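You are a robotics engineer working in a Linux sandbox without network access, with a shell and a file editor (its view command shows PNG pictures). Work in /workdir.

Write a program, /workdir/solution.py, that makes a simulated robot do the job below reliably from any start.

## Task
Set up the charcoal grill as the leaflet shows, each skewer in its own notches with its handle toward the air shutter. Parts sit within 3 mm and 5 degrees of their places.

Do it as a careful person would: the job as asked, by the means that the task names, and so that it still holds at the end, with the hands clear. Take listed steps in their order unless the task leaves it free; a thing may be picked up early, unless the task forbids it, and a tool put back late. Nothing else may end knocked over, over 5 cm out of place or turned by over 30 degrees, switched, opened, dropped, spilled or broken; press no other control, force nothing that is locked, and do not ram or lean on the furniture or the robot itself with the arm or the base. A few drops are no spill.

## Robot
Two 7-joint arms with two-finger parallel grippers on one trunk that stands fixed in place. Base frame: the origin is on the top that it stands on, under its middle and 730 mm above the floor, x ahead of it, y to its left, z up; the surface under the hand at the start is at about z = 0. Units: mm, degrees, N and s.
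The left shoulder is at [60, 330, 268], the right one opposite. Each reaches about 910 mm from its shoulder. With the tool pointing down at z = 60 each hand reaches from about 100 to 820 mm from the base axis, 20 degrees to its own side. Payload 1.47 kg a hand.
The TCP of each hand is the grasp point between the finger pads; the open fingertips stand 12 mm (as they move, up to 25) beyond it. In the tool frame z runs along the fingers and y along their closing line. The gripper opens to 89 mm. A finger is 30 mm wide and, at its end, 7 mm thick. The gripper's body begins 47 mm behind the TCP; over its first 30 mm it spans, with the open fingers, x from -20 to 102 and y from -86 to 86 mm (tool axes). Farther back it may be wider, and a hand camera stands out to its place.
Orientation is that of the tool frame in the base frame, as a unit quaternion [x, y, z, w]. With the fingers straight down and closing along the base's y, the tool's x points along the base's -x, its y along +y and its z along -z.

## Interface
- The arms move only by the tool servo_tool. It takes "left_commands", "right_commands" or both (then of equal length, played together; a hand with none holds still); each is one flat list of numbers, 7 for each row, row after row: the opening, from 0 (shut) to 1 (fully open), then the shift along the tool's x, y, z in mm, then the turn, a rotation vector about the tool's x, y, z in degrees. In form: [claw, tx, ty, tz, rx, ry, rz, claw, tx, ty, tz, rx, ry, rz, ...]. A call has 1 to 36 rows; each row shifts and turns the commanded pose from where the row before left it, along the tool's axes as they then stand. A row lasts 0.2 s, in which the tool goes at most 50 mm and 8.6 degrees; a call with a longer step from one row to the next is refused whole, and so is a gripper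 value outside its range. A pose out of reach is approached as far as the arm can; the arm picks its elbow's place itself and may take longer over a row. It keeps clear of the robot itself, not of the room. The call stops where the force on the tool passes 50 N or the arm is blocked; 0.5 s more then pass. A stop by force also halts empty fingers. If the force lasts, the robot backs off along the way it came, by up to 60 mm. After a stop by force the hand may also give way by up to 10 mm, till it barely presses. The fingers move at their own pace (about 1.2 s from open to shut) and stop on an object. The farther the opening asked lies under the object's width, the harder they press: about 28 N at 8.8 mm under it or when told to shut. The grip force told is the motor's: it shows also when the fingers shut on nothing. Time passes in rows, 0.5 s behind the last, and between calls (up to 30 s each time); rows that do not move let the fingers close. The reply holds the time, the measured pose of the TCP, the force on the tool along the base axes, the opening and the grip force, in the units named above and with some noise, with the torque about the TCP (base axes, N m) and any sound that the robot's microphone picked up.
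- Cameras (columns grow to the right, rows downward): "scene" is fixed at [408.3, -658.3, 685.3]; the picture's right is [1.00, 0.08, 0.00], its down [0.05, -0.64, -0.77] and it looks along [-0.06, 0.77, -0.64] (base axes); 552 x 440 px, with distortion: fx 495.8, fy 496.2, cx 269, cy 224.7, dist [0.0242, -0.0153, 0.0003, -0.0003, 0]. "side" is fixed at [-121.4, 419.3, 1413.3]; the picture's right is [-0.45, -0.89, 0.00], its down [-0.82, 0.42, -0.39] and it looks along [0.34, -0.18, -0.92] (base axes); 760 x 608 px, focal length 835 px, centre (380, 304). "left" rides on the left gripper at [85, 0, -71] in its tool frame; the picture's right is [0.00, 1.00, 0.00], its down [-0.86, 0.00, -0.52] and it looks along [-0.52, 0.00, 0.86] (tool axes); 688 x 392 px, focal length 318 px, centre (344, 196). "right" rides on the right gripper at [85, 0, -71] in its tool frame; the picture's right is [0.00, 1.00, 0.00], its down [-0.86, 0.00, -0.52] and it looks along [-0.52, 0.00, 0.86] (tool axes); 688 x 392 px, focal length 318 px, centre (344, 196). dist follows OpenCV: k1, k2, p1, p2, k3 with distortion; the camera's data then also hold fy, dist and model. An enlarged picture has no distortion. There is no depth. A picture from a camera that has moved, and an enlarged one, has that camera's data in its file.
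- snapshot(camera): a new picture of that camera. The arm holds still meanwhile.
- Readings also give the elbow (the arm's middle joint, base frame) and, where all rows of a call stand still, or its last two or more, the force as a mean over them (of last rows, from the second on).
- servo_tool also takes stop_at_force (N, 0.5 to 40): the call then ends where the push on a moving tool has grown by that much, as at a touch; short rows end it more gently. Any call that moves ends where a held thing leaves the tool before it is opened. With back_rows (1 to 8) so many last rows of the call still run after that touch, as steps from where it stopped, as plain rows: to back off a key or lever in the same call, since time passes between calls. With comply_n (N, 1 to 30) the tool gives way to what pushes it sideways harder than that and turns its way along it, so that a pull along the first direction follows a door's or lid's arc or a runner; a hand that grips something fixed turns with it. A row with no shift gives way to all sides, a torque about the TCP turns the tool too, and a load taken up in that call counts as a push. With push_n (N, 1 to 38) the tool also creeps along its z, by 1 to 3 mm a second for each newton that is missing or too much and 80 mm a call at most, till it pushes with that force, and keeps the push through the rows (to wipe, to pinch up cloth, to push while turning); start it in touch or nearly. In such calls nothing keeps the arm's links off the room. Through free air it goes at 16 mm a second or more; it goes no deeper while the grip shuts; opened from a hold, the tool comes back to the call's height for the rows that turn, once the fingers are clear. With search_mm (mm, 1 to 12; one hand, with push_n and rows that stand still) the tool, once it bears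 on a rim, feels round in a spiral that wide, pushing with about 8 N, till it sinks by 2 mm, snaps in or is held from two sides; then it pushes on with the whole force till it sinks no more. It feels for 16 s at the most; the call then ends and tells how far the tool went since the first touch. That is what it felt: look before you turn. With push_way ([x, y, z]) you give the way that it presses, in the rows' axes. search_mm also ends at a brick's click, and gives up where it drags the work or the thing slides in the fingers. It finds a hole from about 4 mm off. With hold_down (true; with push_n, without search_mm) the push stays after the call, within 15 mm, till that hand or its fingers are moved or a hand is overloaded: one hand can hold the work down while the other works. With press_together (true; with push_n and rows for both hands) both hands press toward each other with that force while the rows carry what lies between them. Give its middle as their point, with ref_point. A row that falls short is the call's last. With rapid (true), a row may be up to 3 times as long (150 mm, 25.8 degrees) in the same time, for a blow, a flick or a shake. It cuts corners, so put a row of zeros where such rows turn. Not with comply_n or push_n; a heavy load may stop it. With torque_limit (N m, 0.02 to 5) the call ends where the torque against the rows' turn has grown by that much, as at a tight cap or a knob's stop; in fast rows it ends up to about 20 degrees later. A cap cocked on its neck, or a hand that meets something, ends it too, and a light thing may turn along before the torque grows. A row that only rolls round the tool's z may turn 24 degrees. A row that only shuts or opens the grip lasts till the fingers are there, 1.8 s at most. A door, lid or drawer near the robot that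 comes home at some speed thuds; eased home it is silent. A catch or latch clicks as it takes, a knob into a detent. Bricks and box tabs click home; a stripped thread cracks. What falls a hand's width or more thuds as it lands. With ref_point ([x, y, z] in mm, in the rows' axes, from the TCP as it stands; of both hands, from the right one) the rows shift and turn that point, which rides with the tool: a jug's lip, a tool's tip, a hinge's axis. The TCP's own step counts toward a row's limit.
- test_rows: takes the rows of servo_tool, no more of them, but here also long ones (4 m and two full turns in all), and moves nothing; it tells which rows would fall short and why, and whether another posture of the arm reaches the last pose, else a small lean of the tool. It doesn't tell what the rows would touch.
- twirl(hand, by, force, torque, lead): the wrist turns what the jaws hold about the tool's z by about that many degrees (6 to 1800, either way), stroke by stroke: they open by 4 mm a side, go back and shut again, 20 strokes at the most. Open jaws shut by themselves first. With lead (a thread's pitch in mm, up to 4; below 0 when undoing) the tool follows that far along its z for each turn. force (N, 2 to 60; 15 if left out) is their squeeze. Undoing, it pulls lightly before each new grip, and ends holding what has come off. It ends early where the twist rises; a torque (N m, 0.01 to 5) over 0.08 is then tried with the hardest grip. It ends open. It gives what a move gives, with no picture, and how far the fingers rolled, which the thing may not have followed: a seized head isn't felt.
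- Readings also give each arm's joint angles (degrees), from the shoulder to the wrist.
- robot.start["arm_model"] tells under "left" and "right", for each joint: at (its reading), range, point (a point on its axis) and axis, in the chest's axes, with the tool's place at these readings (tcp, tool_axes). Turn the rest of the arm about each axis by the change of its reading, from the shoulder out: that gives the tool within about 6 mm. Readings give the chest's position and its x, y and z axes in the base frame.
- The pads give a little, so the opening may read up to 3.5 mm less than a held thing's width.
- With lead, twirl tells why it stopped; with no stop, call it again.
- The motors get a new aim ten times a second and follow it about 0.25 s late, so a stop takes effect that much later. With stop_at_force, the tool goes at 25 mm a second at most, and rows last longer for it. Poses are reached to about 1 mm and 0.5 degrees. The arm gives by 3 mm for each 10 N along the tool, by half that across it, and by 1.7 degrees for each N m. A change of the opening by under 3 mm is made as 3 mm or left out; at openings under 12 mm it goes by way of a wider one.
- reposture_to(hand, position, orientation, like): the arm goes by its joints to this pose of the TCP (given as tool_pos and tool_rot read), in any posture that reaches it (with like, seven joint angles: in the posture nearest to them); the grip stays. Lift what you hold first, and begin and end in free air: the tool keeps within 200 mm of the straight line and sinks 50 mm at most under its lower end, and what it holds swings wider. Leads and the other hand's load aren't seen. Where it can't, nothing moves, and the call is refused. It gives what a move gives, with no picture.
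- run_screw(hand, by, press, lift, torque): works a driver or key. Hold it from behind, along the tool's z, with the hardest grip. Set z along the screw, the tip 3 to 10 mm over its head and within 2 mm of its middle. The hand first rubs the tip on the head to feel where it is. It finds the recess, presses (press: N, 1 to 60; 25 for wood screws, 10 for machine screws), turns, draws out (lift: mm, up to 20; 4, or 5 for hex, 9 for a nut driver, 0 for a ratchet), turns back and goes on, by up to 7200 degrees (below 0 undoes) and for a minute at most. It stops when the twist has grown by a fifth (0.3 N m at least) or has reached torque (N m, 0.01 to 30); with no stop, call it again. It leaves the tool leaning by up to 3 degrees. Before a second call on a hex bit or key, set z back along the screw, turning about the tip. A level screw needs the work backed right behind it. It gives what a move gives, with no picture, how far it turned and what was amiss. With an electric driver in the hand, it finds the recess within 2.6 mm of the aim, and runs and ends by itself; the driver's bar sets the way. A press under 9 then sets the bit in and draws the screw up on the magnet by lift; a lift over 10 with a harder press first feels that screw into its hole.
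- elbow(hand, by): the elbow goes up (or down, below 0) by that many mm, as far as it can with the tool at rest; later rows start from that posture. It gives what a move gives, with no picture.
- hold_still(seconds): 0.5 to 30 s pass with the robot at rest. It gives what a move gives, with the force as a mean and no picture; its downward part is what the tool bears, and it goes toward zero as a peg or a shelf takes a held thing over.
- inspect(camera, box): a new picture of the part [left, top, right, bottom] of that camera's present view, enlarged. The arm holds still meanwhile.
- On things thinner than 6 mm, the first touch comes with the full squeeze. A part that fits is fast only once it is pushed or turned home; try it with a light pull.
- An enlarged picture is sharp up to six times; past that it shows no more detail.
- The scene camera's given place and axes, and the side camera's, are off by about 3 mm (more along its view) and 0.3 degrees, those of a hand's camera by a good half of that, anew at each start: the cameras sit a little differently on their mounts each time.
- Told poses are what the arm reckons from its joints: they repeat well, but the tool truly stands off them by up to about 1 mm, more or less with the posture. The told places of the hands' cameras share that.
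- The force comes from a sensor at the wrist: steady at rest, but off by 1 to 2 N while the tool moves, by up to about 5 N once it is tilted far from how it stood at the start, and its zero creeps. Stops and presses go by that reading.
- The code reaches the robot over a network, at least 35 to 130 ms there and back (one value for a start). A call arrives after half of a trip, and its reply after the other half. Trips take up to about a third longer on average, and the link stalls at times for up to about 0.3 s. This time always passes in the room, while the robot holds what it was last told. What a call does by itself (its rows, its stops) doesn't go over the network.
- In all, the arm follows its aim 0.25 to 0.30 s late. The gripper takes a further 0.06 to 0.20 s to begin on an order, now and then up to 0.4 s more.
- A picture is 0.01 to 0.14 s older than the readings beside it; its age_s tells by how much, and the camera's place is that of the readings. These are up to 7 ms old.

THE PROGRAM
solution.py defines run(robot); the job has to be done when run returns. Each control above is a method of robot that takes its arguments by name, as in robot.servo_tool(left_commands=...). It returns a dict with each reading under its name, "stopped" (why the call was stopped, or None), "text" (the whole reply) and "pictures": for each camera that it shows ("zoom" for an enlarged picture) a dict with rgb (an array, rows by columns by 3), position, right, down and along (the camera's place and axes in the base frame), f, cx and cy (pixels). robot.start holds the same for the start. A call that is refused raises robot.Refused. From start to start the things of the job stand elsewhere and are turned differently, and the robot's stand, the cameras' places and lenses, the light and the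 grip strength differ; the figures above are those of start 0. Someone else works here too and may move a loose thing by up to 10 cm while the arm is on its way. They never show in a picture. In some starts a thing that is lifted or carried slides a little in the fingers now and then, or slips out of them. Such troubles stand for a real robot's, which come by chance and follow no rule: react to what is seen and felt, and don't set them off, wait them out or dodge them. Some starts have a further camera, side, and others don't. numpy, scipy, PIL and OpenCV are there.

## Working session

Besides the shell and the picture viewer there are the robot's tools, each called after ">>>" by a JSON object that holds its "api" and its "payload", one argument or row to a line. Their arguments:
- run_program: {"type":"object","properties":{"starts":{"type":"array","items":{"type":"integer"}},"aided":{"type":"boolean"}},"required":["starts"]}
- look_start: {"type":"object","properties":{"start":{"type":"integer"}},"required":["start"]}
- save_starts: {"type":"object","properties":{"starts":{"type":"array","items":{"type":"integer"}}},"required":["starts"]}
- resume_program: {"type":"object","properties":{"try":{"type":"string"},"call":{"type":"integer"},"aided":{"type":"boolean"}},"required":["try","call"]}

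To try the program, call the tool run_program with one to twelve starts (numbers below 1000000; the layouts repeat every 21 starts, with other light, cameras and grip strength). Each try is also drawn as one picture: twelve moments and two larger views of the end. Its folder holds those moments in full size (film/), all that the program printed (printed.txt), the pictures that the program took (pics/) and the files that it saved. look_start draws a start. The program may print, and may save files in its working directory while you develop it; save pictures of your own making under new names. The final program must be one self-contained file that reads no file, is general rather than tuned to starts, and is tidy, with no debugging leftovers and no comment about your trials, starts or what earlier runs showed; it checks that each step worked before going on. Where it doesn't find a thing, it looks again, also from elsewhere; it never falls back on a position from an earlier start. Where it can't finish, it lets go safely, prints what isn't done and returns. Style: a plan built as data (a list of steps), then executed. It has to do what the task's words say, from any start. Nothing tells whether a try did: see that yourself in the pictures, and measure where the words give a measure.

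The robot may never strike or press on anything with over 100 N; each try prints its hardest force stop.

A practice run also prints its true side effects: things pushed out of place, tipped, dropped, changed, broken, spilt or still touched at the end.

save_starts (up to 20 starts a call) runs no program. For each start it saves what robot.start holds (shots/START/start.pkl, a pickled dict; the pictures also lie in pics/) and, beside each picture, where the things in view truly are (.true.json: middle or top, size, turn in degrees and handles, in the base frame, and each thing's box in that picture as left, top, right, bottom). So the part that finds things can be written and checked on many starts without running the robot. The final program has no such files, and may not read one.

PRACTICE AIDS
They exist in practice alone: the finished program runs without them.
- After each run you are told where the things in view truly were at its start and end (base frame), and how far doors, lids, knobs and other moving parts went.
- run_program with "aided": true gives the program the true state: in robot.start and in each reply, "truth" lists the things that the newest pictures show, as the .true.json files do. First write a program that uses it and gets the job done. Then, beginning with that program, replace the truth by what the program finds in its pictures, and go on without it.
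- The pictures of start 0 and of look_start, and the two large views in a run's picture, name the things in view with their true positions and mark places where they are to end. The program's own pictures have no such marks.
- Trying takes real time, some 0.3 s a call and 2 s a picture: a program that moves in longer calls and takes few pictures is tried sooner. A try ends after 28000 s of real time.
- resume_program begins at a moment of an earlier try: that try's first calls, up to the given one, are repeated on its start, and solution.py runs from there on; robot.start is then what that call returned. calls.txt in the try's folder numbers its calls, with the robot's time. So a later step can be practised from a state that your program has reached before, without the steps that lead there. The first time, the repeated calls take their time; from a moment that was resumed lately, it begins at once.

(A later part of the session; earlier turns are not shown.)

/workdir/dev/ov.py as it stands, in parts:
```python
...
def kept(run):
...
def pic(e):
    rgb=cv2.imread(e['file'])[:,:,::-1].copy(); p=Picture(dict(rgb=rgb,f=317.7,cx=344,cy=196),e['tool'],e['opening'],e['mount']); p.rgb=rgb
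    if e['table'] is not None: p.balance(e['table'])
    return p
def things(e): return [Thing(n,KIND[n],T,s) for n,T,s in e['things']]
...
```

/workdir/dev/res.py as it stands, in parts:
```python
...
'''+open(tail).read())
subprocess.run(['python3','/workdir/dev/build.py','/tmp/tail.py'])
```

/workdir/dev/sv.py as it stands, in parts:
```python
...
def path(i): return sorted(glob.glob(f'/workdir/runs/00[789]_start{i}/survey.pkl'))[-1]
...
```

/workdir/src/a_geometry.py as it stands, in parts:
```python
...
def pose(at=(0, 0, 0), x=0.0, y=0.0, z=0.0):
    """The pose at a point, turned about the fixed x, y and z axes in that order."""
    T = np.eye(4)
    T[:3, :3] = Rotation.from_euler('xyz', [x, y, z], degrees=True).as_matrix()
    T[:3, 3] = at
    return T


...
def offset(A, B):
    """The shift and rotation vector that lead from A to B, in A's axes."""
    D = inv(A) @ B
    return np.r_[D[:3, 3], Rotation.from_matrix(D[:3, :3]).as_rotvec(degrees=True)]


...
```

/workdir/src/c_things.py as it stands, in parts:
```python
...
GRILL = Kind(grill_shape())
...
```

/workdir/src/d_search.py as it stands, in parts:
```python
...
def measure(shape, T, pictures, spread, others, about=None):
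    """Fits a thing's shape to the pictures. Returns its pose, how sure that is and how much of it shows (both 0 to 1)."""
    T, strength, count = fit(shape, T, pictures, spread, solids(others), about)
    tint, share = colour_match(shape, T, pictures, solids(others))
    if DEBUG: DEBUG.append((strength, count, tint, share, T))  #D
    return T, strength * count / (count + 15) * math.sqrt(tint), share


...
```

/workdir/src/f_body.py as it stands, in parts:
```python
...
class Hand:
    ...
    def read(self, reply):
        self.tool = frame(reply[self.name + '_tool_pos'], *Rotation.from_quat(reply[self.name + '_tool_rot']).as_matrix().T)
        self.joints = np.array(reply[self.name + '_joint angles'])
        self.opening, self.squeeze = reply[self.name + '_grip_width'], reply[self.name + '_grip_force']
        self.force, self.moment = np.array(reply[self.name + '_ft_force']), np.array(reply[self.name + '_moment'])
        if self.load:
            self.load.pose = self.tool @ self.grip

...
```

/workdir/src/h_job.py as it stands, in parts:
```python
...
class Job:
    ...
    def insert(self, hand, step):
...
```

View /workdir/runs/032_start102/film.png

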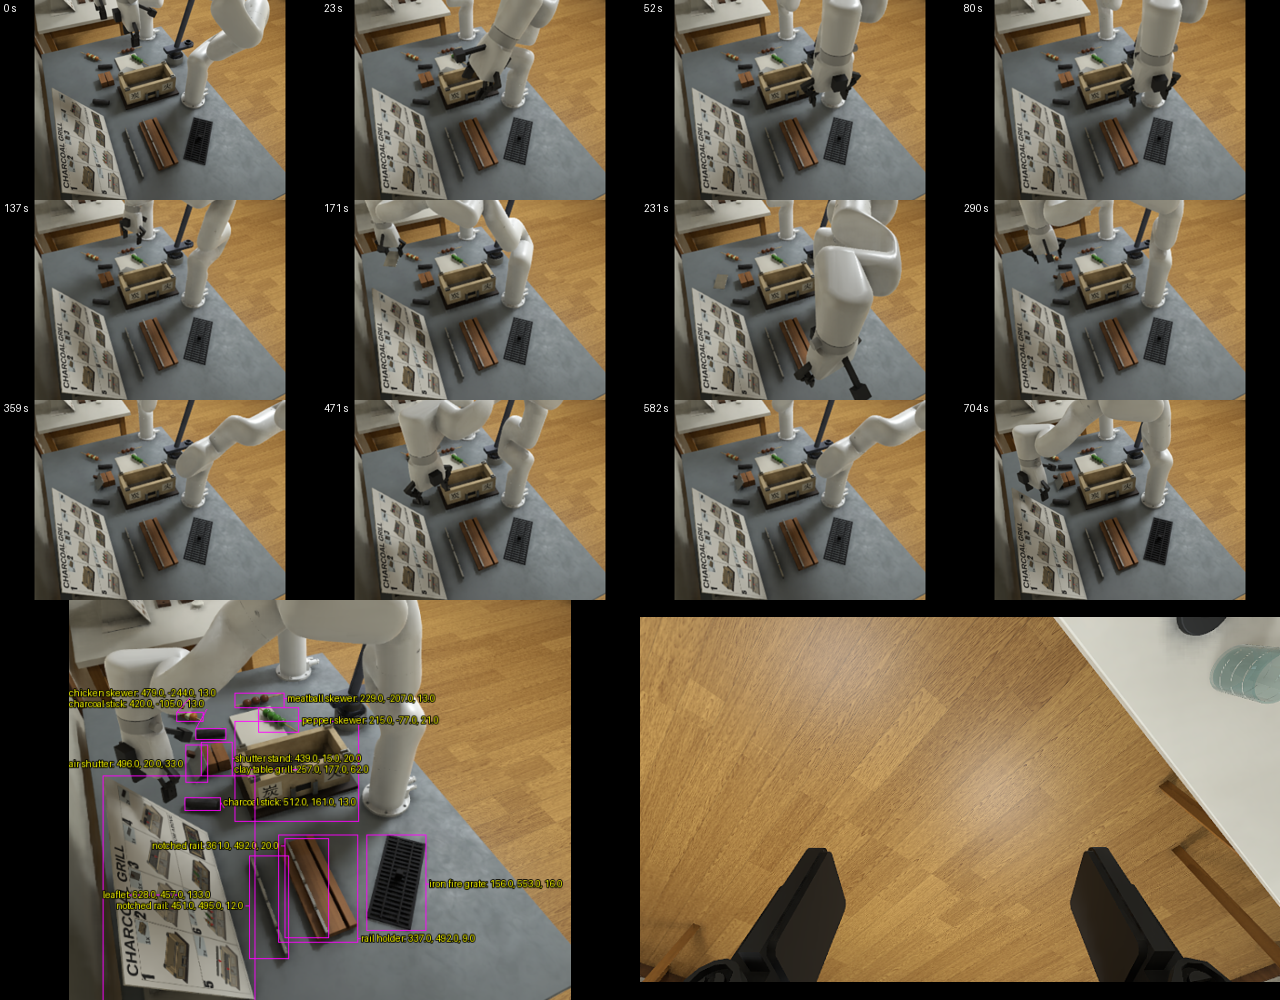

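```bash
cd /workdir; dev/py dev/ov.py 032_start102 146n 150n 154n 157n; cat src/d_search.py | sed -n 30,262p
```

```text
                points, _, shows = thing.kind.shape.outline(apply(inv(thing.pose), picture.pose[:3, 3]))
                points = apply(thing.pose, points[shows])
                mask[tuple(np.rint(picture.pixels(points[picture.sees(points)])[0]).astype(int).T)] = 1
            free = cv2.dilate(mask, None)[tuple(picture.edge_pixels[0].T)] == 0
            strange[picture] = [values[free] for values in picture.edge_pixels]
        return strange

    def edges(self, z):
        """For each direction, the map of the edges that run that way."""
        if z not in self.maps:
            total = 0
            for picture, weight in self.weights(z):
                pixels, tangents, strengths = self.strange_edges[picture]
                points = picture.on_level(pixels, z)
                ways = picture.on_level(pixels + tangents, z) - points
                ways = np.rint(np.arctan2(ways[:, 1], ways[:, 0]) / np.pi * self.WAYS).astype(int) % self.WAYS
                cells = np.rint((points - self.low) / self.CELL).astype(int)
                inside = (cells >= 0).all(1) & (cells < weight.shape).all(1)
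                layer = np.zeros((*weight.shape, self.WAYS), np.float32)
                np.maximum.at(layer, (*cells[inside].T, ways[inside]), strengths[inside])
                layer = np.maximum(layer, 0.7 * np.maximum(np.roll(layer, 1, 2), np.roll(layer, -1, 2)))
                total = total + weight[..., None] * np.maximum(layer, 0.7 * cv2.dilate(layer, None))
            self.maps[z] = np.moveaxis(total - 0.5 * cv2.blur(total, (9, 9)), 2, 0).copy()
        return self.maps[z]

    def colour(self, z, index):
        """The map of a colour of the palette."""
        if (z, index) not in self.maps:
            points = self.grid + z * Z
            self.maps[z, index] = sum(weight * likeness(sample(p.colour, p.pixels(points)[0]), index) for p, weight in self.weights(z))
        return self.maps[z, index]

    def way(self, heading):
        return round(heading / 180 * self.WAYS) % self.WAYS

    def total(self, marks, yaw):
        """With a thing's origin in each cell and at this yaw, the mean of the maps under its marks."""
        rows, columns = self.grid.shape[:2]
        total, turn = np.zeros((rows, columns), np.float32), pose(z=yaw)[:2, :2] / self.CELL
        for point, way, colour in marks:
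            i, j = np.rint(turn @ point[:2]).astype(int)
            z = 6 * round(point[2] / 6)
            if abs(i) < rows and abs(j) < columns:
                layer = self.colour(z, colour) if way is None else self.edges(z)[self.way(way + yaw)]
                total[max(-i, 0):rows + min(-i, 0), max(-j, 0):columns + min(-j, 0)] += (
                    layer[max(i, 0):rows + min(i, 0), max(j, 0):columns + min(j, 0)])
        return total / max(len(marks), 1)

    def gaps(self, z, obstacles):
        """How far each cell at this height is from the obstacles."""
        coarse = self.grid[1::3, 1::3] + z * Z
        gaps = clearance(obstacles, coarse.reshape(-1, 1, 3), enough=100.0).reshape(coarse.shape[:2])
        return cv2.resize(gaps, self.grid.shape[1::-1])

    def scores(self, marks, yaw):
        """With a thing's origin in each cell and at this yaw, how well its edges and colours show."""
        edges, faces, beside = (self.total(some, yaw) for some in marks)
        return edges * np.sqrt(cv2.dilate(np.maximum(faces - 0.5 * beside, 0), None) + 0.02)

    def ground(self, i, j, yaw):
        return pose(self.grid[i, j], z=yaw)

    def candidates(self, kind, rest, allowed=True):
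        """The best few ground poses in the allowed cells for a thing lying as rest, each with its score."""
        marks = top_view(kind.shape, rest)
        size = max(norm(point[:2]) for point, *_ in marks[0])
        period = 180 if len(kind.twins) > 1 and np.allclose(rest[:3, :3], np.eye(3)) else 360
        peaks, found = [], []
        for yaw in np.linspace(0, period, int(period * np.clip(size / 400, 1 / 6, 1 / 2.5)), endpoint=False):
            score = self.scores(marks, yaw) * allowed
            for _ in range(4):
                i, j = np.unravel_index(score.argmax(), score.shape)
                peaks.append((score[i, j], self.ground(i, j, yaw), yaw))
                score[max(i - 5, 0):i + 6, max(j - 5, 0):j + 6] = -1
        for score, T, yaw in sorted(peaks, key=lambda peak: -peak[0]):
            if len(found) < 8 and all(norm((T - U)[:3, 3]) > 22 or 30 < (yaw - turn) % period < period - 30 for _, U, turn in found):
                found.append((score, T, yaw))
        return [(score, T) for score, T, _ in found if score > 0]


class Heap(Chart):
    """A chart for a thing that has fallen onto the known things, and lies as it would settle on them."""

    def __init__(self, pictures, low, high, known, kind):
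        super().__init__(pictures, low, high, known)
        self.margin = int(kind.radius / self.CELL) + 2
        heights = np.zeros(np.add(self.grid.shape[:2], 2 * self.margin), np.int16)
        for thing in known:
            points = apply(thing.pose, surface_points(thing.kind.shape.boxes, self.CELL))
            cells = np.rint((points[:, :2] - self.low) / self.CELL).astype(int) + self.margin
            inside = (cells >= 0).all(1) & (cells < heights.shape).all(1)
            np.maximum.at(heights, tuple(cells[inside].T), points[inside, 2].astype(np.int16))
        self.heights, self.stacks = heights, {}
        self.under = self.cells = self.planes = None    # the thing's underside; where it is off the table, and its slopes and height there

    def stack(self, way, colour):
        """The maps of a colour, or of the edges that run one way, at all heights."""
        if (way, colour) not in self.stacks:
            self.stacks[way, colour] = np.array([self.colour(z, colour) if way is None else self.edges(z)[way] for z in range(0, 180, 6)])
        return self.stacks[way, colour]

    def total(self, marks, yaw):
        total, turn = np.zeros(self.grid.shape[:2], np.float32), pose(z=yaw)[:2, :2] / self.CELL
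        found, planes = np.zeros(len(self.cells[0]), np.float32), self.planes[self.cells]
        for point, way, colour in marks:
            stack = self.stack(None if way is None else self.way(way + yaw), colour)
            levels = np.rint((planes @ [*point[:2], 1] + point[2]) / 6).astype(int)
            cells = np.add(self.cells, np.rint(turn @ point[:2]).astype(int)[:, None])
            found += stack.take(np.ravel_multi_index((levels, *cells), stack.shape, 'clip'))
        total[self.cells] = found / max(len(marks), 1)
        return total

    def scores(self, marks, yaw):
        rows, columns = self.grid.shape[:2]
        corners = np.rint(self.under[:, :2] @ pose(z=-yaw)[:2, :2] / self.CELL).astype(int) + self.margin
        below = np.array([self.heights[i:i + rows, j:j + columns] for i, j in corners])
        self.cells = np.nonzero((below.max(0) > 5) & (below.max(0) < 150))
        below = below[(slice(None), *self.cells)]
        slopes = np.array(list(itertools.product(*[np.arange(-int(reach / 15), int(reach / 15) + 1) * 8 / reach
                                                   for reach in np.abs(self.under[:, :2]).max(0)])))
        lifts = np.array([(below - (self.under @ [*slope, 1]).astype(np.int16)[:, None]).max(0) for slope in slopes])
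        best = (lifts + 10 * norm(slopes, axis=1)[:, None]).argmin(0)
        self.planes = np.zeros((rows, columns, 3))
        self.planes[self.cells] = np.c_[slopes[best], lifts[best, np.arange(len(best))]]
        return super().scores(marks, yaw)

    def ground(self, i, j, yaw):
        along, across, lift = self.planes[i, j]
        return pose(self.grid[i, j] + lift * Z, math.degrees(math.atan(across)), -math.degrees(math.atan(along)), yaw)

    def candidates(self, kind, rest, allowed=True):
        points = apply(rest, surface_points(kind.shape.boxes, 3))
        points = points[np.argsort(points[:, 2])]
        spacing = math.sqrt(np.ptp(points[:, :2], axis=0).prod() / 70)
        self.under = points[np.unique(points[:, :2] // spacing, axis=0, return_index=True)[1]]
        return super().candidates(kind, rest, allowed)


def top_view(shape, T):
    """What to look for from above, as (point, heading, colour): the edges, the faces, and spots just beside the shape."""
    def some(rows, count):
        return np.random.default_rng(0).permutation(np.flatnonzero(rows))[:count]

    eye = apply(inv(T), T[:3, 3] + 2000 * Z)
    points, sides, shows = shape.outline(eye)
    points, sides, ways = apply(T, points), sides @ T[:3, :3].T, shape.edges[:, 3:6] @ T[:3, :3].T
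    shows &= np.abs(ways[:, 2]) < 0.6
    beside = points + 7 * sides
    outside = shows & ~hidden_by(shape.boxes, apply(inv(T), beside - 300 * Z), eye, 3)
    colour = np.bincount(shape.face_colours).argmax()
    return ([(points[i], heading(ways[i]), None) for i in some(shows, 50)],
            [(apply(T, shape.faces[i]), None, shape.face_colours[i]) for i in some(shape.facing(eye), 25)],
            [(beside[i], None, colour) for i in some(outside, 15)])


def has_room(kind, T, others):
    """Whether a thing can lie like that: on something, not inside anything, and not in the place of one of its kind."""
    points = apply(T, kind.shape.faces)[None]
    gap, middle = clearance([TABLE, *solids(others)], points)[0], points.mean(1, keepdims=True)
    alike = solids(thing for thing in others if thing.kind is kind)
    return -4 < gap < 13 and clearance(alike, middle)[0] > 5 and clearance(alike, points)[0] > -2


def measure(shape, T, pictures, spread, others, about=None):
    """Fits a thing's shape to the pictures. Returns its pose, how sure that is and how much of it shows (both 0 to 1)."""
    T, strength, count = fit(shape, T, pictures, spread, solids(others), about)
    tint, share = colour_match(shape, T, pictures, solids(others))
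    if DEBUG: DEBUG.append((strength, count, tint, share, T))  #D
    return T, strength * count / (count + 15) * math.sqrt(tint), share


def wobble(kind, rest, fallen):
    """How far a thing that lies about as rest may be tilted about x and y, degrees. A round one is never taken to roll."""
    loose = np.degrees(3 / np.abs(apply(rest, kind.shape.points)[:, 1::-1]).max(0))
    return np.where(fallen & (np.array(kind.wobble) > 0.05), np.maximum(loose, kind.wobble), kind.wobble)


def find(kind, pictures, low, high, others, supports=(), fallen=False):
    """The poses in a region in which a thing fits the pictures, with their sureness; the best first.

    It lies on the table or on a support; if it has fallen, on any side and on anything."""
    flat, perched = [], []
    for level in {0}.union(*(thing.kind.levels for thing in supports)):
        under = [thing for thing in supports if level in thing.kind.levels]
        chart = Chart(pictures, low, high, [thing for thing in others if thing not in under])
        allowed = (chart.gaps(level + 3, solids(chart.known)) > 0) & (chart.gaps(level, solids(under) or [TABLE]) < 40)
        flat += [(score, raised(ground, level), rest) for rest in kind.rests + kind.spills * fallen if allowed.any()
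                 for score, ground in chart.candidates(kind, raised(rest, level), allowed)]
    if fallen:
        heap = Heap(pictures, low, high, others, kind)
        perched = [(score, ground, rest) for rest in kind.sides for score, ground in heap.candidates(kind, rest)]

    def measured(ground, rest):
        spread = (2.5, 2.5, 2.5 if kind.grasps else 0.5, *wobble(kind, rest, fallen), 1.5)
        T, sureness, _ = measure(kind.shape, ground @ rest, pictures, spread, others, ground @ pose(rest[2, 3] * Z))
        return sureness, T @ inv(rest), rest

    def best(options, count):
        return sorted((o for o in options if has_room(kind, o[1] @ o[2], others)), key=lambda option: -option[0])[:count]

    options = best(flat, 8) + sorted(perched, key=lambda option: -option[0])[:8]
    found = [measured(ground, rest) for score, ground, rest in options if score > 0.55 * max(option[0] for option in options)]
    for _, ground, rest in best(found, 2 + 2 * fallen):
        found.append(measured(slid(kind.shape, ground @ rest, pictures, solids(others), 35) @ inv(rest), rest))
    for _, ground, rest in best(found, 1) if len(kind.twins) == 1 else ():
        found.append(measured(ground @ HALF_TURN, rest))
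    return [(ground @ rest, sureness) for sureness, ground, rest in best(found, len(found))]


def table_colour(pictures):
    grid = np.stack(np.meshgrid(np.arange(100, 700, 10), np.arange(-400, 520, 10), [0]), -1).reshape(-1, 3)
    return np.median(np.vstack([sample(p.colour, p.pixels(grid[p.sees(grid)])[0][None])[0]
                                for p in pictures]), 0)


def table_ends(pictures):
    """The y of the table's right and left end; it is 1.3 m long."""
    chart = Chart(pictures, (150, -1000), (700, 1100))
    ys = chart.grid[0, :, 1]
    shown = sum(weight for _, weight in chart.weights(0)).sum(0)
    covered = np.cumsum(np.clip(chart.colour(0, 0).sum(0) - 0.2 * shown - 1, -10, 10))
    lengths = ys - ys[:, None]
    gains = np.where((lengths > 0) & (lengths < 1320), covered - covered[:, None], -np.inf)
    return ys[list(np.unravel_index(gains.argmax(), gains.shape))]


def camera_mount(pictures):
    """Where a camera sits on its tool, from the open fingers in its pictures."""
    start, views = pose(-CAMERA[:3, 3]), [copy.copy(picture) for picture in pictures]
    for picture in views:
        picture.tool, picture.fingers = start, picture.fingers[:0]
    return inv(fit(finger_shape(), start, views, (1.3, 1.3, 1.3, 0.15, 0.15, 0.15), about=AS_IS)[0]) @ start @ CAMERA
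```

View /workdir/v/a.png

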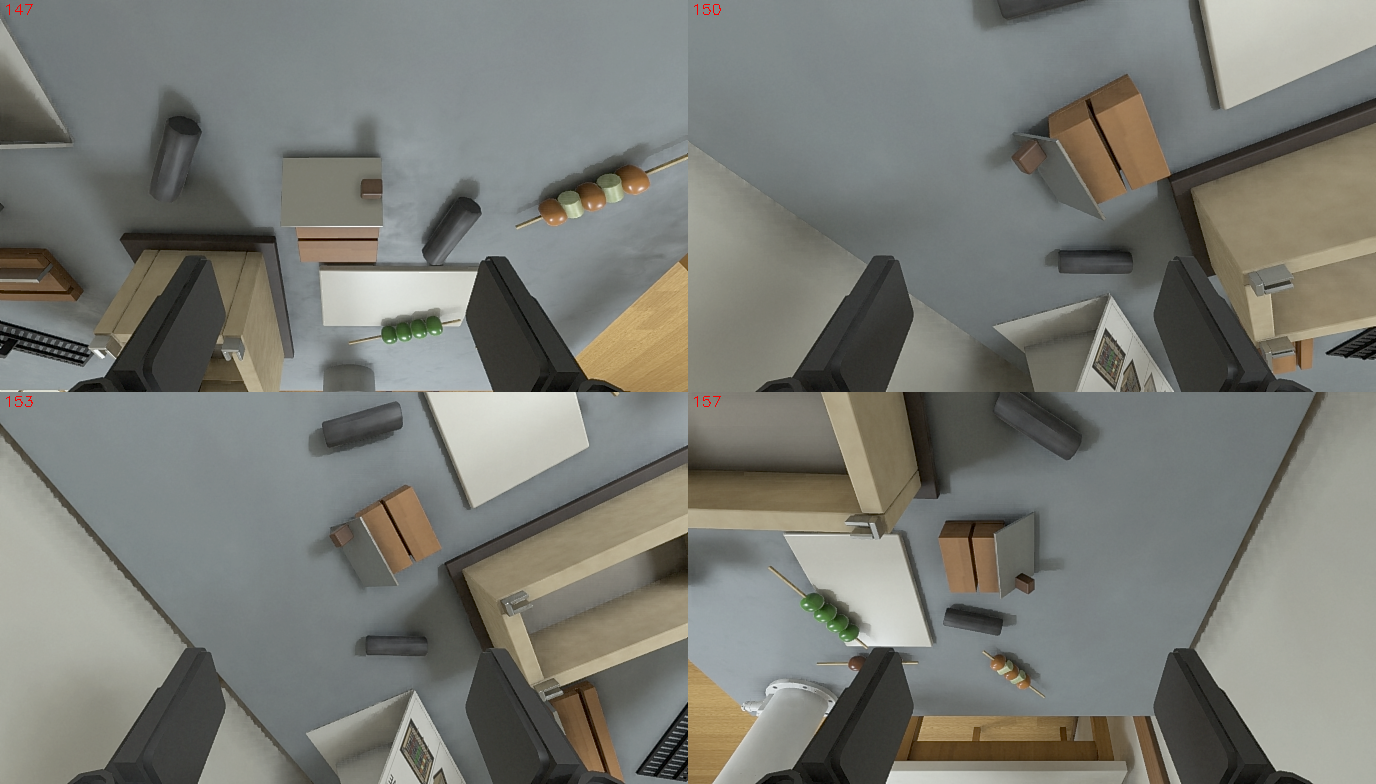

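```bash
cd /workdir; sed -n '/^\[60 /,/^\[126/p' runs/032_start100/log.txt | cut -c1-170 | head -30;  grep -n "" runs/032_start100/log.txt | sed -n '/\[6[0-9] /p;/\[10[0-9] /p;/\[11[0-2] /p;/\[41[0-9] /p;/\[420 /p' | cut -c1-170; echo; grep -E "^\[(3[6-8][0-9]|46[0-9]) " runs/032_start101/log.txt | cut -c1-170; echo;  grep -E "^\[(25[0-9]|3[67][0-9]|4[01][0-9]) " runs/032_start103/log.txt | cut -c1-170; dev/py dev/ov.py 032_start101 377 380 032_start100 420 032_start103 411 373 258
```

```text
[60 124s] seen air shutter [ 560.8 -168.9    1.9] -52.8 up [0.   0.96 0.3 ] 0.39
[60 124s] choose air shutter left 1 0 cost 2.6 pick [2.1 1.9] put [0.5 1.4]
[67 136s] from above [ 0.72  0.23 -1.44 -0.45  0.02 -0.03]
[67 136s] TROUBLE the air shutter or something beside it has been moved
[79 155s] seen air shutter [ 560.8 -168.9    2. ] -52.6 up [0.   0.96 0.3 ] 0.47
[79 155s] choose air shutter right 0 0 cost 3.5 pick [4.4 2. ] put [1.5 1.4]
[82 161s] from above [ 0.09 -0.67  0.05 -0.45 -0.02  0.05]
[86 168s] before grasp [ 0.03  0.78 -0.59  0.13  0.01 -0.11] 0.39
[91 174s] at grasp [-0.14 -0.58 -0.43  0.18 -0.15  0.18]
[94 178s] squeeze [27.4, 27.8] 64.0
[97 181s] in hand [-0.1  -0.23 -0.08] 0.24 0.21 [-0.3 -0.5 -1.7]
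[102 193s] in hand [-0.29 -0.4  -0.01] 0.32 0.38 [-0.6  0.2 -1.6]
[102 193s] grill [ 0.01 -0.08  0.1  -0.01 -0.    0.11] 0.26
[105 199s] in hand [-0.33 -0.45 -0.07] 0.22 0.12 [-0.2 -0.2 -1. ]
[105 199s] grill [ 0.09  0.33  0.48 -0.13  0.   -0.24] 0.29
[108 201s] entry [-0.31 -0.4  -0.4  -0.06 -0.04  0.2 ] [-0.7  0.1 -1.6] [-0.03 -0.05  0.04]
[109 202s] leant [-0.71 -1.09  0.44 -0.43  0.22  0.12] [-2.6  0.5 -0.4] [ 0.01  0.08 -0.04]
[110 204s] lowered [ 0.06  0.43 17.33  0.05  0.09  0.05] [-0.8 -0.1 -1.4] [ 0.   -0.08  0.01]
[111 205s] lowered [ 0.05  0.62 17.12  0.05  0.09  0.05] [-0.2  0.  -1.6] [-0.01 -0.01  0.02]
[112 218s] STOPPED servo_tool stopped in row 3 (right hand): it sank and bears again, or is held from two sides; the commanded pose is now the measured one
[112 218s] felt [ -0.03  -4.44 -10.3    0.61   1.41  -0.71] [-0.4  0.6 -0.6] [ 0.03 -0.08 -0.02]
[126 242s] PLACED air shutter into its guides [ 0.23 -0.03  1.62  1.49  0.1   0.12] 0.26 1.0
16:[60 124s] seen air shutter [ 560.8 -168.9    1.9] -52.8 up [0.   0.96 0.3 ] 0.39
17:[60 124s] choose air shutter left 1 0 cost 2.6 pick [2.1 1.9] put [0.5 1.4]
18:[67 136s] from above [ 0.72  0.23 -1.44 -0.45  0.02 -0.03]
19:[67 136s] TROUBLE the air shutter or something beside it has been moved
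27:[102 193s] in hand [-0.29 -0.4  -0.01] 0.32 0.38 [-0.6  0.2 -1.6]
28:[102 193s] grill [ 0.01 -0.08  0.1  -0.01 -0.    0.11] 0.26
29:[105 199s] in hand [-0.33 -0.45 -0.07] 0.22 0.12 [-0.2 -0.2 -1. ]
30:[105 199s] grill [ 0.09  0.33  0.48 -0.13  0.   -0.24] 0.29
31:[108 201s] entry [-0.31 -0.4  -0.4  -0.06 -0.04  0.2 ] [-0.7  0.1 -1.6] [-0.03 -0.05  0.04]
32:[109 202s] leant [-0.71 -1.09  0.44 -0.43  0.22  0.12] [-2.6  0.5 -0.4] [ 0.01  0.08 -0.04]
33:[110 204s] lowered [ 0.06  0.43 17.33  0.05  0.09  0.05] [-0.8 -0.1 -1.4] [ 0.   -0.08  0.01]
34:[111 205s] lowered [ 0.05  0.62 17.12  0.05  0.09  0.05] [-0.2  0.  -1.6] [-0.01 -0.01  0.02]
35:[112 218s] STOPPED servo_tool stopped in row 3 (right hand): it sank and bears again, or is held from two sides; the commanded pose is now the measured one
36:[112 218s] felt [ -0.03  -4.44 -10.3    0.61   1.41  -0.71] [-0.4  0.6 -0.6] [ 0.03 -0.08 -0.02]
136:[414 691s] at grasp [ 0.03  1.    0.67  0.12 -0.36  0.06]
137:[417 694s] squeeze [25.0, 25.6] 3.5
138:[420 697s] in hand [-0.05 -0.03  0.01] 0.01 0.05 [-0.9 -0.2 -0.4]
139:[420 697s] TROUBLE the chicken skewer has slid in the fingers

[362 617s] entry [-0.14 -0.14 -0.09 -0.33  0.01 -0.03] [-0.6  0.6 -2.4] [-0.08 -0.07 -0.01]
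[363 620s] lowered [ 0.09 -0.11  1.02  0.19 -0.46 -0.03] [-0.4  1.  -1.7] [-0.18 -0.03 -0.03]
[380 650s] PLACED front rail into its brackets [ 2.08 -1.35  2.61 -0.97 -2.23 -0.35] 0.32 1.0
[380 650s]   still air shutter into its guides [-1.1  -1.58 -0.29  0.63 -0.37 -0.06] 0.2 1.0
[380 650s]   still grate onto the ledges [ 0.82 -0.8  -3.76  0.18 -0.26 -0.22] 0.11 0.88
[380 650s]   still first charcoal stick onto the grate [-1.31  1.91 -1.72 -0.01  0.12  0.13] 0.27 1.0
[380 650s]   still second charcoal stick onto the grate [-0.99  1.9  -1.29  0.04  0.03 -0.17] 0.23 1.0
[380 650s]   still back rail into its brackets [ 1.75  0.3  -2.25 -0.16 -0.09  0.02] 0.41 0.78
[465 788s] PLACED chicken skewer into the left notches [ 0.29 -0.31  1.23  0.16  0.11  0.28] 0.38 1.0
[465 788s]   still air shutter into its guides [-0.11 -0.49 -0.24  0.91  0.04  0.06] 0.24 1.0
[465 788s]   still grate onto the ledges [-0.95 -0.88 -0.63  0.19  0.26 -0.69] 0.14 0.68
[465 788s]   still first charcoal stick onto the grate [-0.76  0.2  -0.36  0.07 -0.04  0.25] 0.16 0.82
[465 788s]   still second charcoal stick onto the grate [-0.78  0.09 -0.26  0.13 -0.08 -0.21] 0.28 1.0
[465 788s]   still back rail into its brackets [ 0.11 -0.06 -0.06 -0.63 -0.09  0.09] 0.32 0.95
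[465 788s]   still front rail into its brackets [-0.45 -0.53  0.35 -0.73  0.02 -0.18] 0.35 1.0

[258 491s] PLACED first charcoal stick onto the grate [ 0.31  2.22  0.43  0.03 -0.07 -0.01] 0.26 1.0
[258 491s]   still air shutter into its guides [-0.06 -1.05  1.17  0.54 -0.03 -0.06] 0.2 1.0
[258 491s]   still grate onto the ledges [-0.26 -0.83 -0.45  0.11  0.    0.28] 0.21 0.9
[366 668s] PLACED back rail into its brackets [ 0.41 -0.54 -0.45 -0.46  0.11  0.07] 0.38 1.0
[366 668s]   still air shutter into its guides [ 0.02 -1.81  0.05  0.78  0.04  0.04] 0.14 1.0
[366 668s]   still grate onto the ledges [-0.11 -0.82 -0.68  0.14  0.03  0.06] 0.21 0.87
[366 668s]   still first charcoal stick onto the grate [ 0.21  2.62 -0.07 -0.2  -0.01 -0.07] 0.24 1.0
[366 668s]   still second charcoal stick onto the grate [-0.15  0.17 -0.54 -0.05 -0.01  0.04] 0.26 1.0
[372 676s]   still first charcoal stick onto the grate [ 0.34  2.66  0.24  0.01 -0.11  0.19] 0.29 1.0
[379 689s]   still first charcoal stick onto the grate [ 0.38  2.62  0.08 -0.24 -0.07 -0.07] 0.28 1.0
[400 724s] before grasp [ 0.17 -0.28  0.08  0.22 -0.    0.21] 0.18
[405 730s] at grasp [0.18 0.66 0.52 0.17 0.14 0.22]
[408 734s] squeeze [28.0, 27.4] 26.4
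[411 738s] in hand [-0.76 -0.34  0.29] 0.03 0.11 [ 0.1 -0.2 -0.5]
[411 738s] TROUBLE the charcoal stick has slid in the fingers
[417 751s] laid [ 0.44  0.16 20.55 -0.11 -0.11 -0.23]
```

View /workdir/v/a.png

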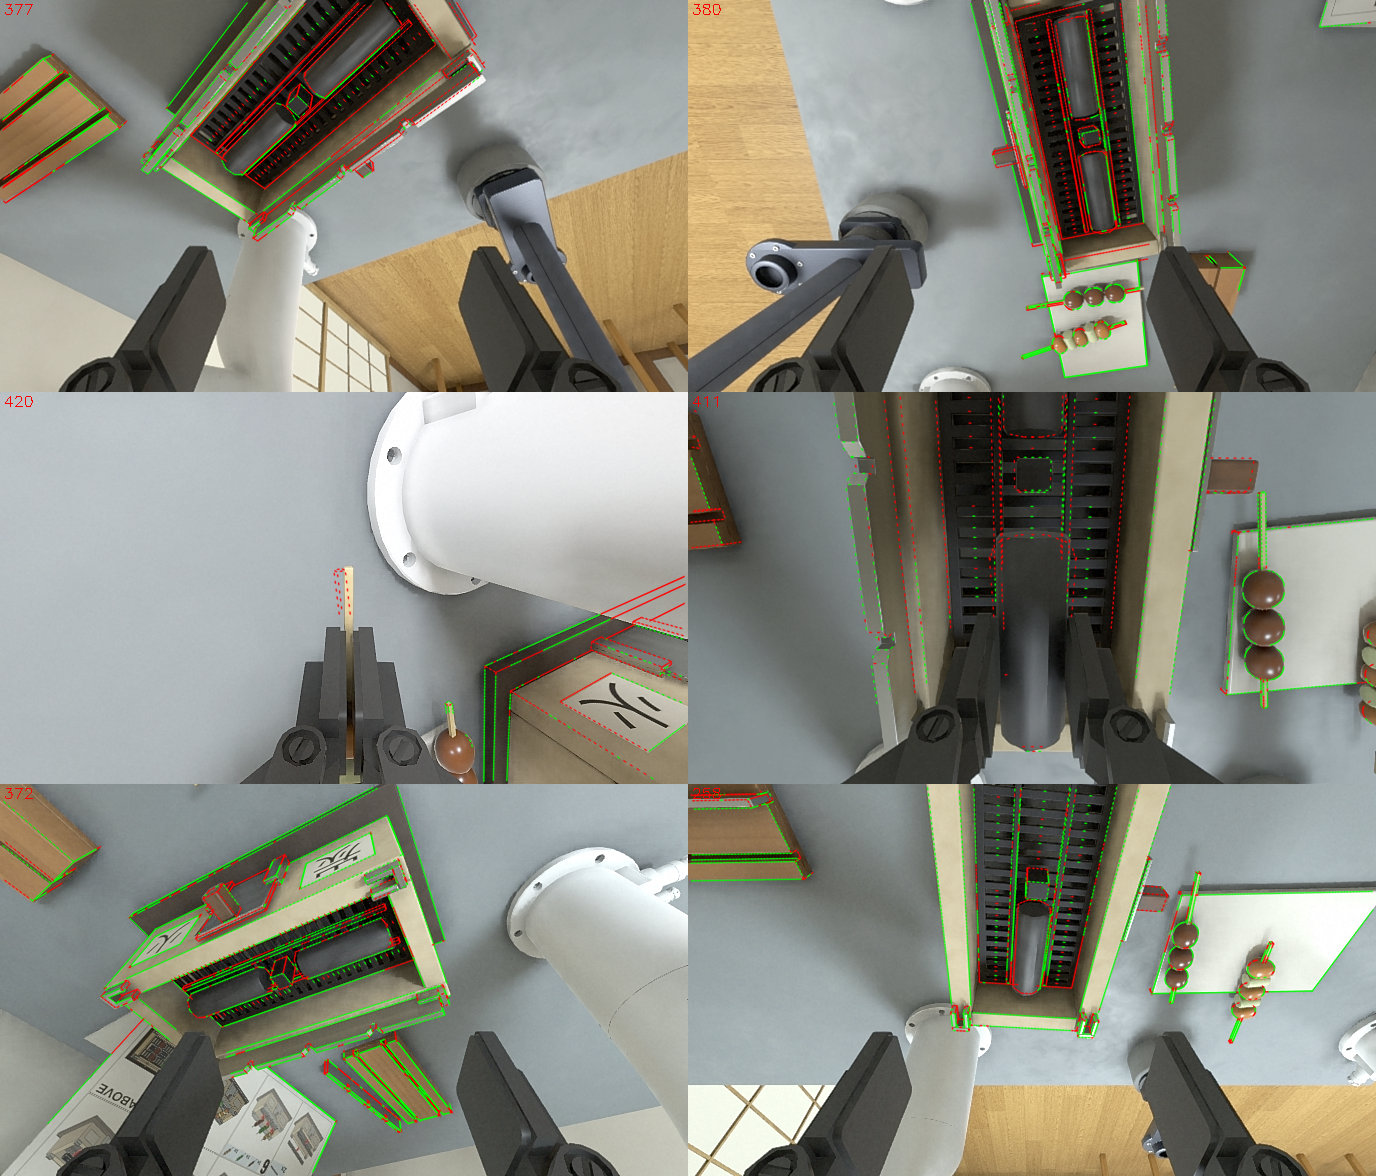

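```bash
cd /workdir; head -c 600 shots/0/pics/000_scene.true.json 2>/dev/null || ls shots/0 shots/0/*; echo; cat runs/032_start100/printed.txt | head; cat > /tmp/z.py <<'E'
import sys; sys.path.insert(0,'/workdir/dev')
from ov import *
import re
from collections import defaultdict
for run in sys.argv[1:]:
    K=kept(run); calls=sorted({int(m) for m in re.findall(r'\[(\d+) \d+s\] PLACED',open(f'/workdir/runs/{run}/log.txt').read())})
    R=defaultdict(list)
    for c in calls:
        i=max(i for i,e in enumerate(K) if e['call']<=c); es=K[i-1:i+1]; th=things(es[-1]); ps=[pic(e) for e in es]; g=th[0]; oth=lambda t:[o for o in th if o is not t]
        G=measure(GRILL.shape,g.pose,ps,(2,2,.6,.1,.1,1),oth(g),g.pose)[0]
        qs=[]; dev=[]
        for p in ps:
            T,s,_=measure(GRILL.shape,G,[p],(2,2,2,.4,.4,.4),oth(g),G@pose(70*Z)); q=copy.copy(p); q.tool=G@inv(T)@p.tool; qs.append(q); dev.append(offset(G@pose(90*Z),T@pose(90*Z)))
        print(run,c,*dev)
        for k,t in enumerate(th):
            if not t.seated: continue
            P=G@inv(g.pose)@t.pose; row=[]
            o2=[replace(o,pose=G@inv(g.pose)@o.pose) if o.seated or o is g else o for o in oth(t)]
            for pp in (ps,qs):
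                T,s,sh=measure(t.kind.shape,P,pp,(2,2,2,1,1,1),o2); row.append(np.r_[offset(P,T)[:3],norm(offset(P,T)[3:]),s])
            R[k,t.name].append(row)
    for k,v in R.items():
        v=np.array(v); print(f'{k[1]:16s}',len(v),'mean',v[:,0].mean(0),v[:,1].mean(0),'sd',v[:,0,:3].std(0),v[:,1,:3].std(0))
E
(dev/py /tmp/z.py 032_start100 > /tmp/a.txt & dev/py /tmp/z.py 032_start101 032_start103 > /tmp/b.txt; wait); cat /tmp/a.txt /tmp/b.txt
```

```text
{"time_s": 0.0, "things": [{"name": "clay table grill", "centre": [278.0, 135.0, 62.0], "size": [300.0, 172.0, 123.0], "yaw": -97.0, "tilt": 0, "foot_top_z": [0.0, 123.0], "box": [173, 147, 288, 287]}, {"name": "iron fire grate", "centre": [267.0, 525.0, 16.0], "size": [230.0, 95.0, 32.0], "yaw": 117.0, "tilt": 0, "foot_top_z": [0.0, 32.0], "box": [221, 119, 284, 157]}, {"name": "air shutter", "centre": [613.0, -119.0, 4.0], "size": [64.0, 26.0, 92.0], "yaw": -63.0, "tilt": 73, "foot_top_z": [-21.0, 30.0], "box": [386, 317, 449, 352]}, {"name": "notched rail", "centre": [402.0, 452.0, 20.0], "
air shutter into its guides: the air shutter or something beside it has been moved
chicken skewer into the left notches: the chicken skewer has slid in the fingers
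The grill is set up.
032_start100 126 [ 0.17  0.3   0.23  0.15 -0.08 -0.1 ] [-0.31 -0.7   0.03 -0.14  0.02 -0.08]
032_start100 188 [-0.29  0.35  0.25 -0.14  0.2  -0.  ] [ 0.39 -0.3   0.01  0.11 -0.02 -0.06]
032_start100 239 [-0.01  0.16  0.12 -0.05  0.11  0.02] [ 1.16 -0.26  0.06  0.03 -0.11 -0.1 ]
032_start100 287 [ 0.2  -0.1   0.03 -0.02 -0.08 -0.03] [-0.72  0.25  0.39  0.06  0.14  0.01]
032_start100 339 [-0.38  0.23 -0.04  0.09  0.08  0.05] [ 0.59 -0.32 -0.06  0.08 -0.04 -0.02]
032_start100 394 [ 0.52  0.32  0.74 -0.13  0.02 -0.08] [-0.66  0.08  0.15 -0.12 -0.07 -0.01]
032_start100 472 [ 0.99  0.3  -0.1   0.22  0.03  0.08] [-0.35 -0.85  0.56 -0.19  0.13  0.02]
032_start100 515 [ 0.18 -0.05  0.21  0.   -0.04 -0.  ] [-1.46  0.28  0.39  0.04 -0.07 -0.06]
032_start100 611 [-0.38  0.01  0.44 -0.08 -0.04  0.16] [ 0.15 -0.12 -0.01 -0.07 -0.09 -0.02]
air shutter      9 mean [ 0.02 -0.67  0.75  0.63  0.16] [-0.12 -0.61  0.75  0.59  0.16] sd [0.31 0.77 0.54] [0.13 0.84 0.42]
grate            8 mean [ 0.87  0.9  -0.91  0.37  0.14] [ 0.84  0.93 -0.43  0.31  0.14] sd [0.46 0.2  0.42] [0.12 0.14 0.32]
charcoal stick   7 mean [-0.27  0.36 -0.09  0.24  0.19] [-0.31  0.48  0.2   0.24  0.2 ] sd [0.2  0.65 0.36] [0.27 0.53 0.32]
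charcoal stick   6 mean [ 0.4   0.31 -0.14  0.15  0.25] [0.41 0.53 0.15 0.17 0.25] sd [0.27 0.44 0.55] [0.17 0.16 0.32]
rail             5 mean [ 0.15 -0.42  0.17  0.17  0.29] [ 0.09 -0.2   0.47  0.19  0.3 ] sd [0.44 0.15 0.38] [0.3  0.26 0.65]
rail             4 mean [ 0.03 -0.04  0.47  0.33  0.23] [ 0.09 -0.11  0.83  0.33  0.23] sd [0.59 0.12 0.16] [0.24 0.09 0.47]
chicken skewer   3 mean [ 0.25  0.19 -0.58  0.19  0.34] [0.49 0.31 0.08 0.19 0.34] sd [0.6  0.25 0.49] [0.12 0.15 0.26]
pepper skewer    2 mean [-0.27  0.36 -1.03  0.57  0.36] [-0.07  0.27 -0.6   0.17  0.36] sd [0.36 0.51 0.61] [0.15 0.37 0.48]
meatball skewer  1 mean [-0.33  0.57 -1.29  0.16  0.39] [-0.09  0.52 -0.9   0.16  0.39] sd [0. 0. 0.] [0. 0. 0.]
032_start101 119 [-0.08 -0.13  0.06  0.1  -0.15 -0.01] [-0.24  0.15 -0.15  0.09 -0.08 -0.07]
032_start101 173 [ 0.35  0.86  0.89  0.16 -0.04  0.01] [-0.13 -0.46  0.31 -0.03 -0.03  0.03]
032_start101 231 [ 0.85 -0.78  0.62  0.02 -0.05 -0.14] [-0.26  0.61  0.37  0.18  0.03 -0.07]
032_start101 278 [-0.47  0.33  0.13  0.07  0.08  0.03] [ 0.05 -0.12  0.1  -0.05 -0.27 -0.01]
032_start101 325 [ 0.54 -0.48  0.18  0.02 -0.09 -0.09] [-0.5   0.5  -0.13  0.26  0.09  0.08]
032_start101 380 [-1.47 -0.03 -1.33  0.09 -0.19 -0.03] [-2.2   0.67 -1.5  -0.44  0.08 -0.15]
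032_start101 465 [ 0.82 -0.38  0.89  0.17  0.05 -0.21] [-0.19 -0.35  0.43 -0.01  0.07 -0.04]
032_start101 588 [-0.2  -1.18  0.38 -0.34 -0.12  0.06] [ 0.11  0.18  0.31  0.04 -0.04  0.01]
032_start101 663 [ 0.44  0.04  0.44 -0.04 -0.    0.05] [-1.5  -0.2   1.19 -0.29  0.05 -0.12]
032_start101 670 [ 0.1  -1.16  0.77 -0.2   0.05 -0.17] [ 0.05  0.38 -0.13  0.07 -0.12 -0.14]
air shutter      10 mean [-0.21 -0.96  0.12  0.6   0.18] [-0.13 -0.87  0.26  0.57  0.2 ] sd [0.4  0.52 0.43] [0.26 0.59 0.51]
grate            9 mean [-0.68 -0.62 -1.18  0.48  0.15] [-0.86 -0.95 -0.83  0.42  0.16] sd [0.72 0.5  1.14] [0.17 0.35 0.66]
charcoal stick   8 mean [-0.91  0.65 -0.47  0.24  0.2 ] [-0.86  0.29 -0.2   0.33  0.21] sd [0.35 0.78 0.53] [0.35 0.26 0.45]
charcoal stick   7 mean [-0.81  0.58 -0.74  0.24  0.22] [-0.62  0.43 -0.4   0.19  0.25] sd [0.4  0.62 0.65] [0.31 0.13 0.53]
rail             6 mean [ 0.51  0.25 -0.69  0.36  0.32] [ 0.29  0.07 -0.63  0.29  0.32] sd [0.63 0.28 1.19] [0.17 0.27 1.  ]
rail             5 mean [ 0.05 -0.84  0.56  0.82  0.26] [-0.23 -0.69  0.54  0.75  0.25] sd [1.04 0.48 1.37] [0.27 0.88 0.97]
chicken skewer   4 mean [-0.32 -0.77 -0.01  0.53  0.33] [-0.01 -0.35  0.71  0.57  0.34] sd [0.57 0.4  0.84] [0.11 0.29 0.78]
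pepper skewer    3 mean [ 0.15 -0.21 -0.44  0.23  0.38] [ 0.45 -0.22 -0.1   0.13  0.39] sd [0.25 0.23 0.4 ] [0.05 0.09 0.6 ]
meatball skewer  2 mean [ 0.38  0.55 -1.32  0.24  0.37] [ 0.34  0.3  -0.47  0.15  0.36] sd [0.12 0.37 0.84] [0.01 0.39 0.08]
032_start103 155 [-0.01  0.18 -0.17  0.18  0.02 -0.03] [ 0.01 -0.19  0.04  0.04 -0.09 -0.01]
032_start103 200 [-0.03  0.07  0.02 -0.16  0.11  0.01] [ 0.26 -0.07 -0.32  0.07 -0.1  -0.02]
032_start103 258 [ 0.11  0.19 -0.31  0.02  0.03  0.  ] [-0.78 -0.21 -0.27 -0.02 -0.    0.01]
032_start103 318 [ 0.26  0.1   0.17 -0.23  0.05 -0.07] [-0.24 -0.12  0.17  0.06  0.01  0.06]
032_start103 366 [ 0.05 -0.16  0.87 -0.21 -0.06  0.01] [ 0.06  0.35  0.06  0.22 -0.03  0.07]
032_start103 473 [-0.77 -0.37 -0.94 -0.21  0.   -0.12] [ 0.08  0.22  0.34  0.05 -0.03 -0.03]
032_start103 518 [-0.27 -0.26 -0.28 -0.2   0.11 -0.05] [ 0.23  0.14 -0.25  0.04 -0.17 -0.01]
032_start103 576 [-0.29 -0.07  0.16  0.16 -0.01 -0.05] [ 0.22 -0.03 -0.04 -0.18 -0.08  0.04]
032_start103 635 [-0.08  0.08 -0.42 -0.07  0.2   0.08] [ 0.04 -0.12 -0.1   0.2  -0.03 -0.04]
032_start103 704 [-0.14 -0.03  0.1   0.11 -0.   -0.01] [ 0.19 -0.    0.03 -0.02 -0.07 -0.  ]
air shutter      10 mean [-0.   -1.2   0.3   0.68  0.19] [ 0.08 -1.09  0.24  0.68  0.2 ] sd [0.28 0.67 0.34] [0.31 0.69 0.32]
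grate            9 mean [-0.1  -0.84 -0.52  0.23  0.2 ] [-0.04 -0.73 -0.46  0.23  0.2 ] sd [0.12 0.12 0.33] [0.15 0.18 0.4 ]
charcoal stick   8 mean [0.26 0.34 0.27 0.18 0.2 ] [0.24 0.31 0.34 0.19 0.2 ] sd [0.15 1.75 0.32] [0.17 1.65 0.29]
charcoal stick   7 mean [0.01 0.07 0.05 0.11 0.24] [ 0.01 -0.05  0.13  0.13  0.24] sd [0.21 0.14 0.39] [0.25 0.28 0.47]
rail             6 mean [ 0.53 -0.42 -0.08  0.37  0.29] [ 0.52 -0.37  0.13  0.34  0.27] sd [0.2  0.13 0.34] [0.22 0.19 0.32]
rail             4 mean [-0.17 -0.37  0.55  0.28  0.25] [-0.1  -0.3   0.96  0.27  0.25] sd [0.05 0.11 0.28] [0.11 0.08 0.34]
chicken skewer   3 mean [-0.41  0.54  0.3   0.26  0.32] [-0.41  0.55  0.3   0.29  0.31] sd [0.27 0.38 0.48] [0.38 0.41 0.41]
pepper skewer    2 mean [-0.16  0.18  0.01  0.4   0.35] [-0.08  0.15  0.3   0.37  0.35] sd [0.19 0.32 0.53] [0.37 0.31 0.63]
meatball skewer  1 mean [-0.39  0.27 -0.8   0.18  0.38] [-0.29  0.34 -0.7   0.22  0.38] sd [0. 0. 0.] [0. 0. 0.]
```

```bash
cd /workdir; cat > /tmp/g.py <<'E'
import glob,re
for f in sorted(glob.glob('runs/*/log.txt')):
    if int(f.split('/')[1][:3])<16: continue
    name='';row=''
    for l in open(f):
        m=re.search(r'choose (.*?) (left|right) (\d+)',l)
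        if m: name=m.group(1); row=f.split('/')[1]+' '+m.group(2)[0]+m.group(3)
        if not name.startswith('char'): continue
        m=re.search(r'\] (from above|before grasp|at grasp|in hand|lowered|PLACED)[^\[]*\[(.*?)\]',l)
        if m:
            v=[float(x) for x in m.group(2).split()]; k=m.group(1)
            row+=f" {k[:2]} "+(f'{v[0]:5.1f}' if k in('at grasp','in hand') else f'{v[1]:5.1f}')
            if k=='PLACED': print(row); name=''
E
python3 /tmp/g.py
```

```text
016_start0 r5 fr  -0.6 be  -0.2 at   0.5 in   0.0 in  -0.1 in  -0.2 lo  -1.0 PL  -0.2
016_start0 r5 fr   0.4 be  -0.3 at   0.2 in  -0.2 in  -0.4 in  -0.5 lo  -0.2 PL  -0.6
016_start12 r0 fr   0.9 be  -0.4 at   0.7 in   0.6 in   0.6 in   0.5 lo   0.3 PL  -0.5
016_start12 r0 fr   0.0 be  -0.0 at   0.1 in   0.3 in   0.0 in   0.0 lo   0.4 PL  -0.7
016_start16 l7 fr   0.5 be  -0.3 at  -0.1 in  -0.0 in  -0.1 in  -0.1 lo  -0.6 PL  -1.5
016_start16 r5 fr  -0.7 be   0.1 at  -0.1 in   0.1 in  -0.3 in  -0.4 lo   0.8 PL   1.6
030_start12 l5 fr  -0.4 be  -0.3 at  -0.7 in  -0.9 in  -1.1 in   0.1 lo   0.2 PL   1.4
030_start12 r0 fr   0.2 be  -0.2 at   0.5 in   0.5 in   0.5 in   0.3 lo  -0.2 PL  -1.2
030_start9 r5 fr   0.5 be  -0.4 at   0.3 in   0.6 in  -1.4 in  -0.6 lo  -0.2 PL   0.6
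030_start9 l6 fr   0.9 be  -0.0 at   0.5 in   0.0 in  -0.1 in  -0.3 lo  -0.4 PL   0.2
032_start100 r0 fr   0.0 be  -0.1 at  -0.6 in  -0.3 in  -0.3 in  -0.3 lo   0.1 PL   1.1
032_start100 r5 fr  -0.3 be   0.5 at   0.2 in  -0.1 in  -0.2 in  -0.1 lo   0.5 PL   0.8
032_start101 r0 fr   0.0 be   0.0 at  -0.4 in  -0.2 in  -0.3 in  -0.2 lo  -0.3 PL  -0.6
032_start101 l5 fr  -0.4 be  -0.1 at  -0.1 in   0.1 in   0.1 in  -0.2 lo   0.3 PL   0.7
032_start103 r5 fr   0.0 be  -0.1 at   1.3 in   0.4 in  -0.8 in  -0.7 lo   0.2 PL   2.2
032_start103 r5 fr   0.2 be  -0.5 at  -0.6 in  -0.3 in  -1.3 in  -0.2 lo   0.2 PL   0.2
032_start103 l0 fr   0.1 be   0.4 at   0.6 in   0.1 in   0.2 in  -0.6 lo   0.5 PL  -1.4
```

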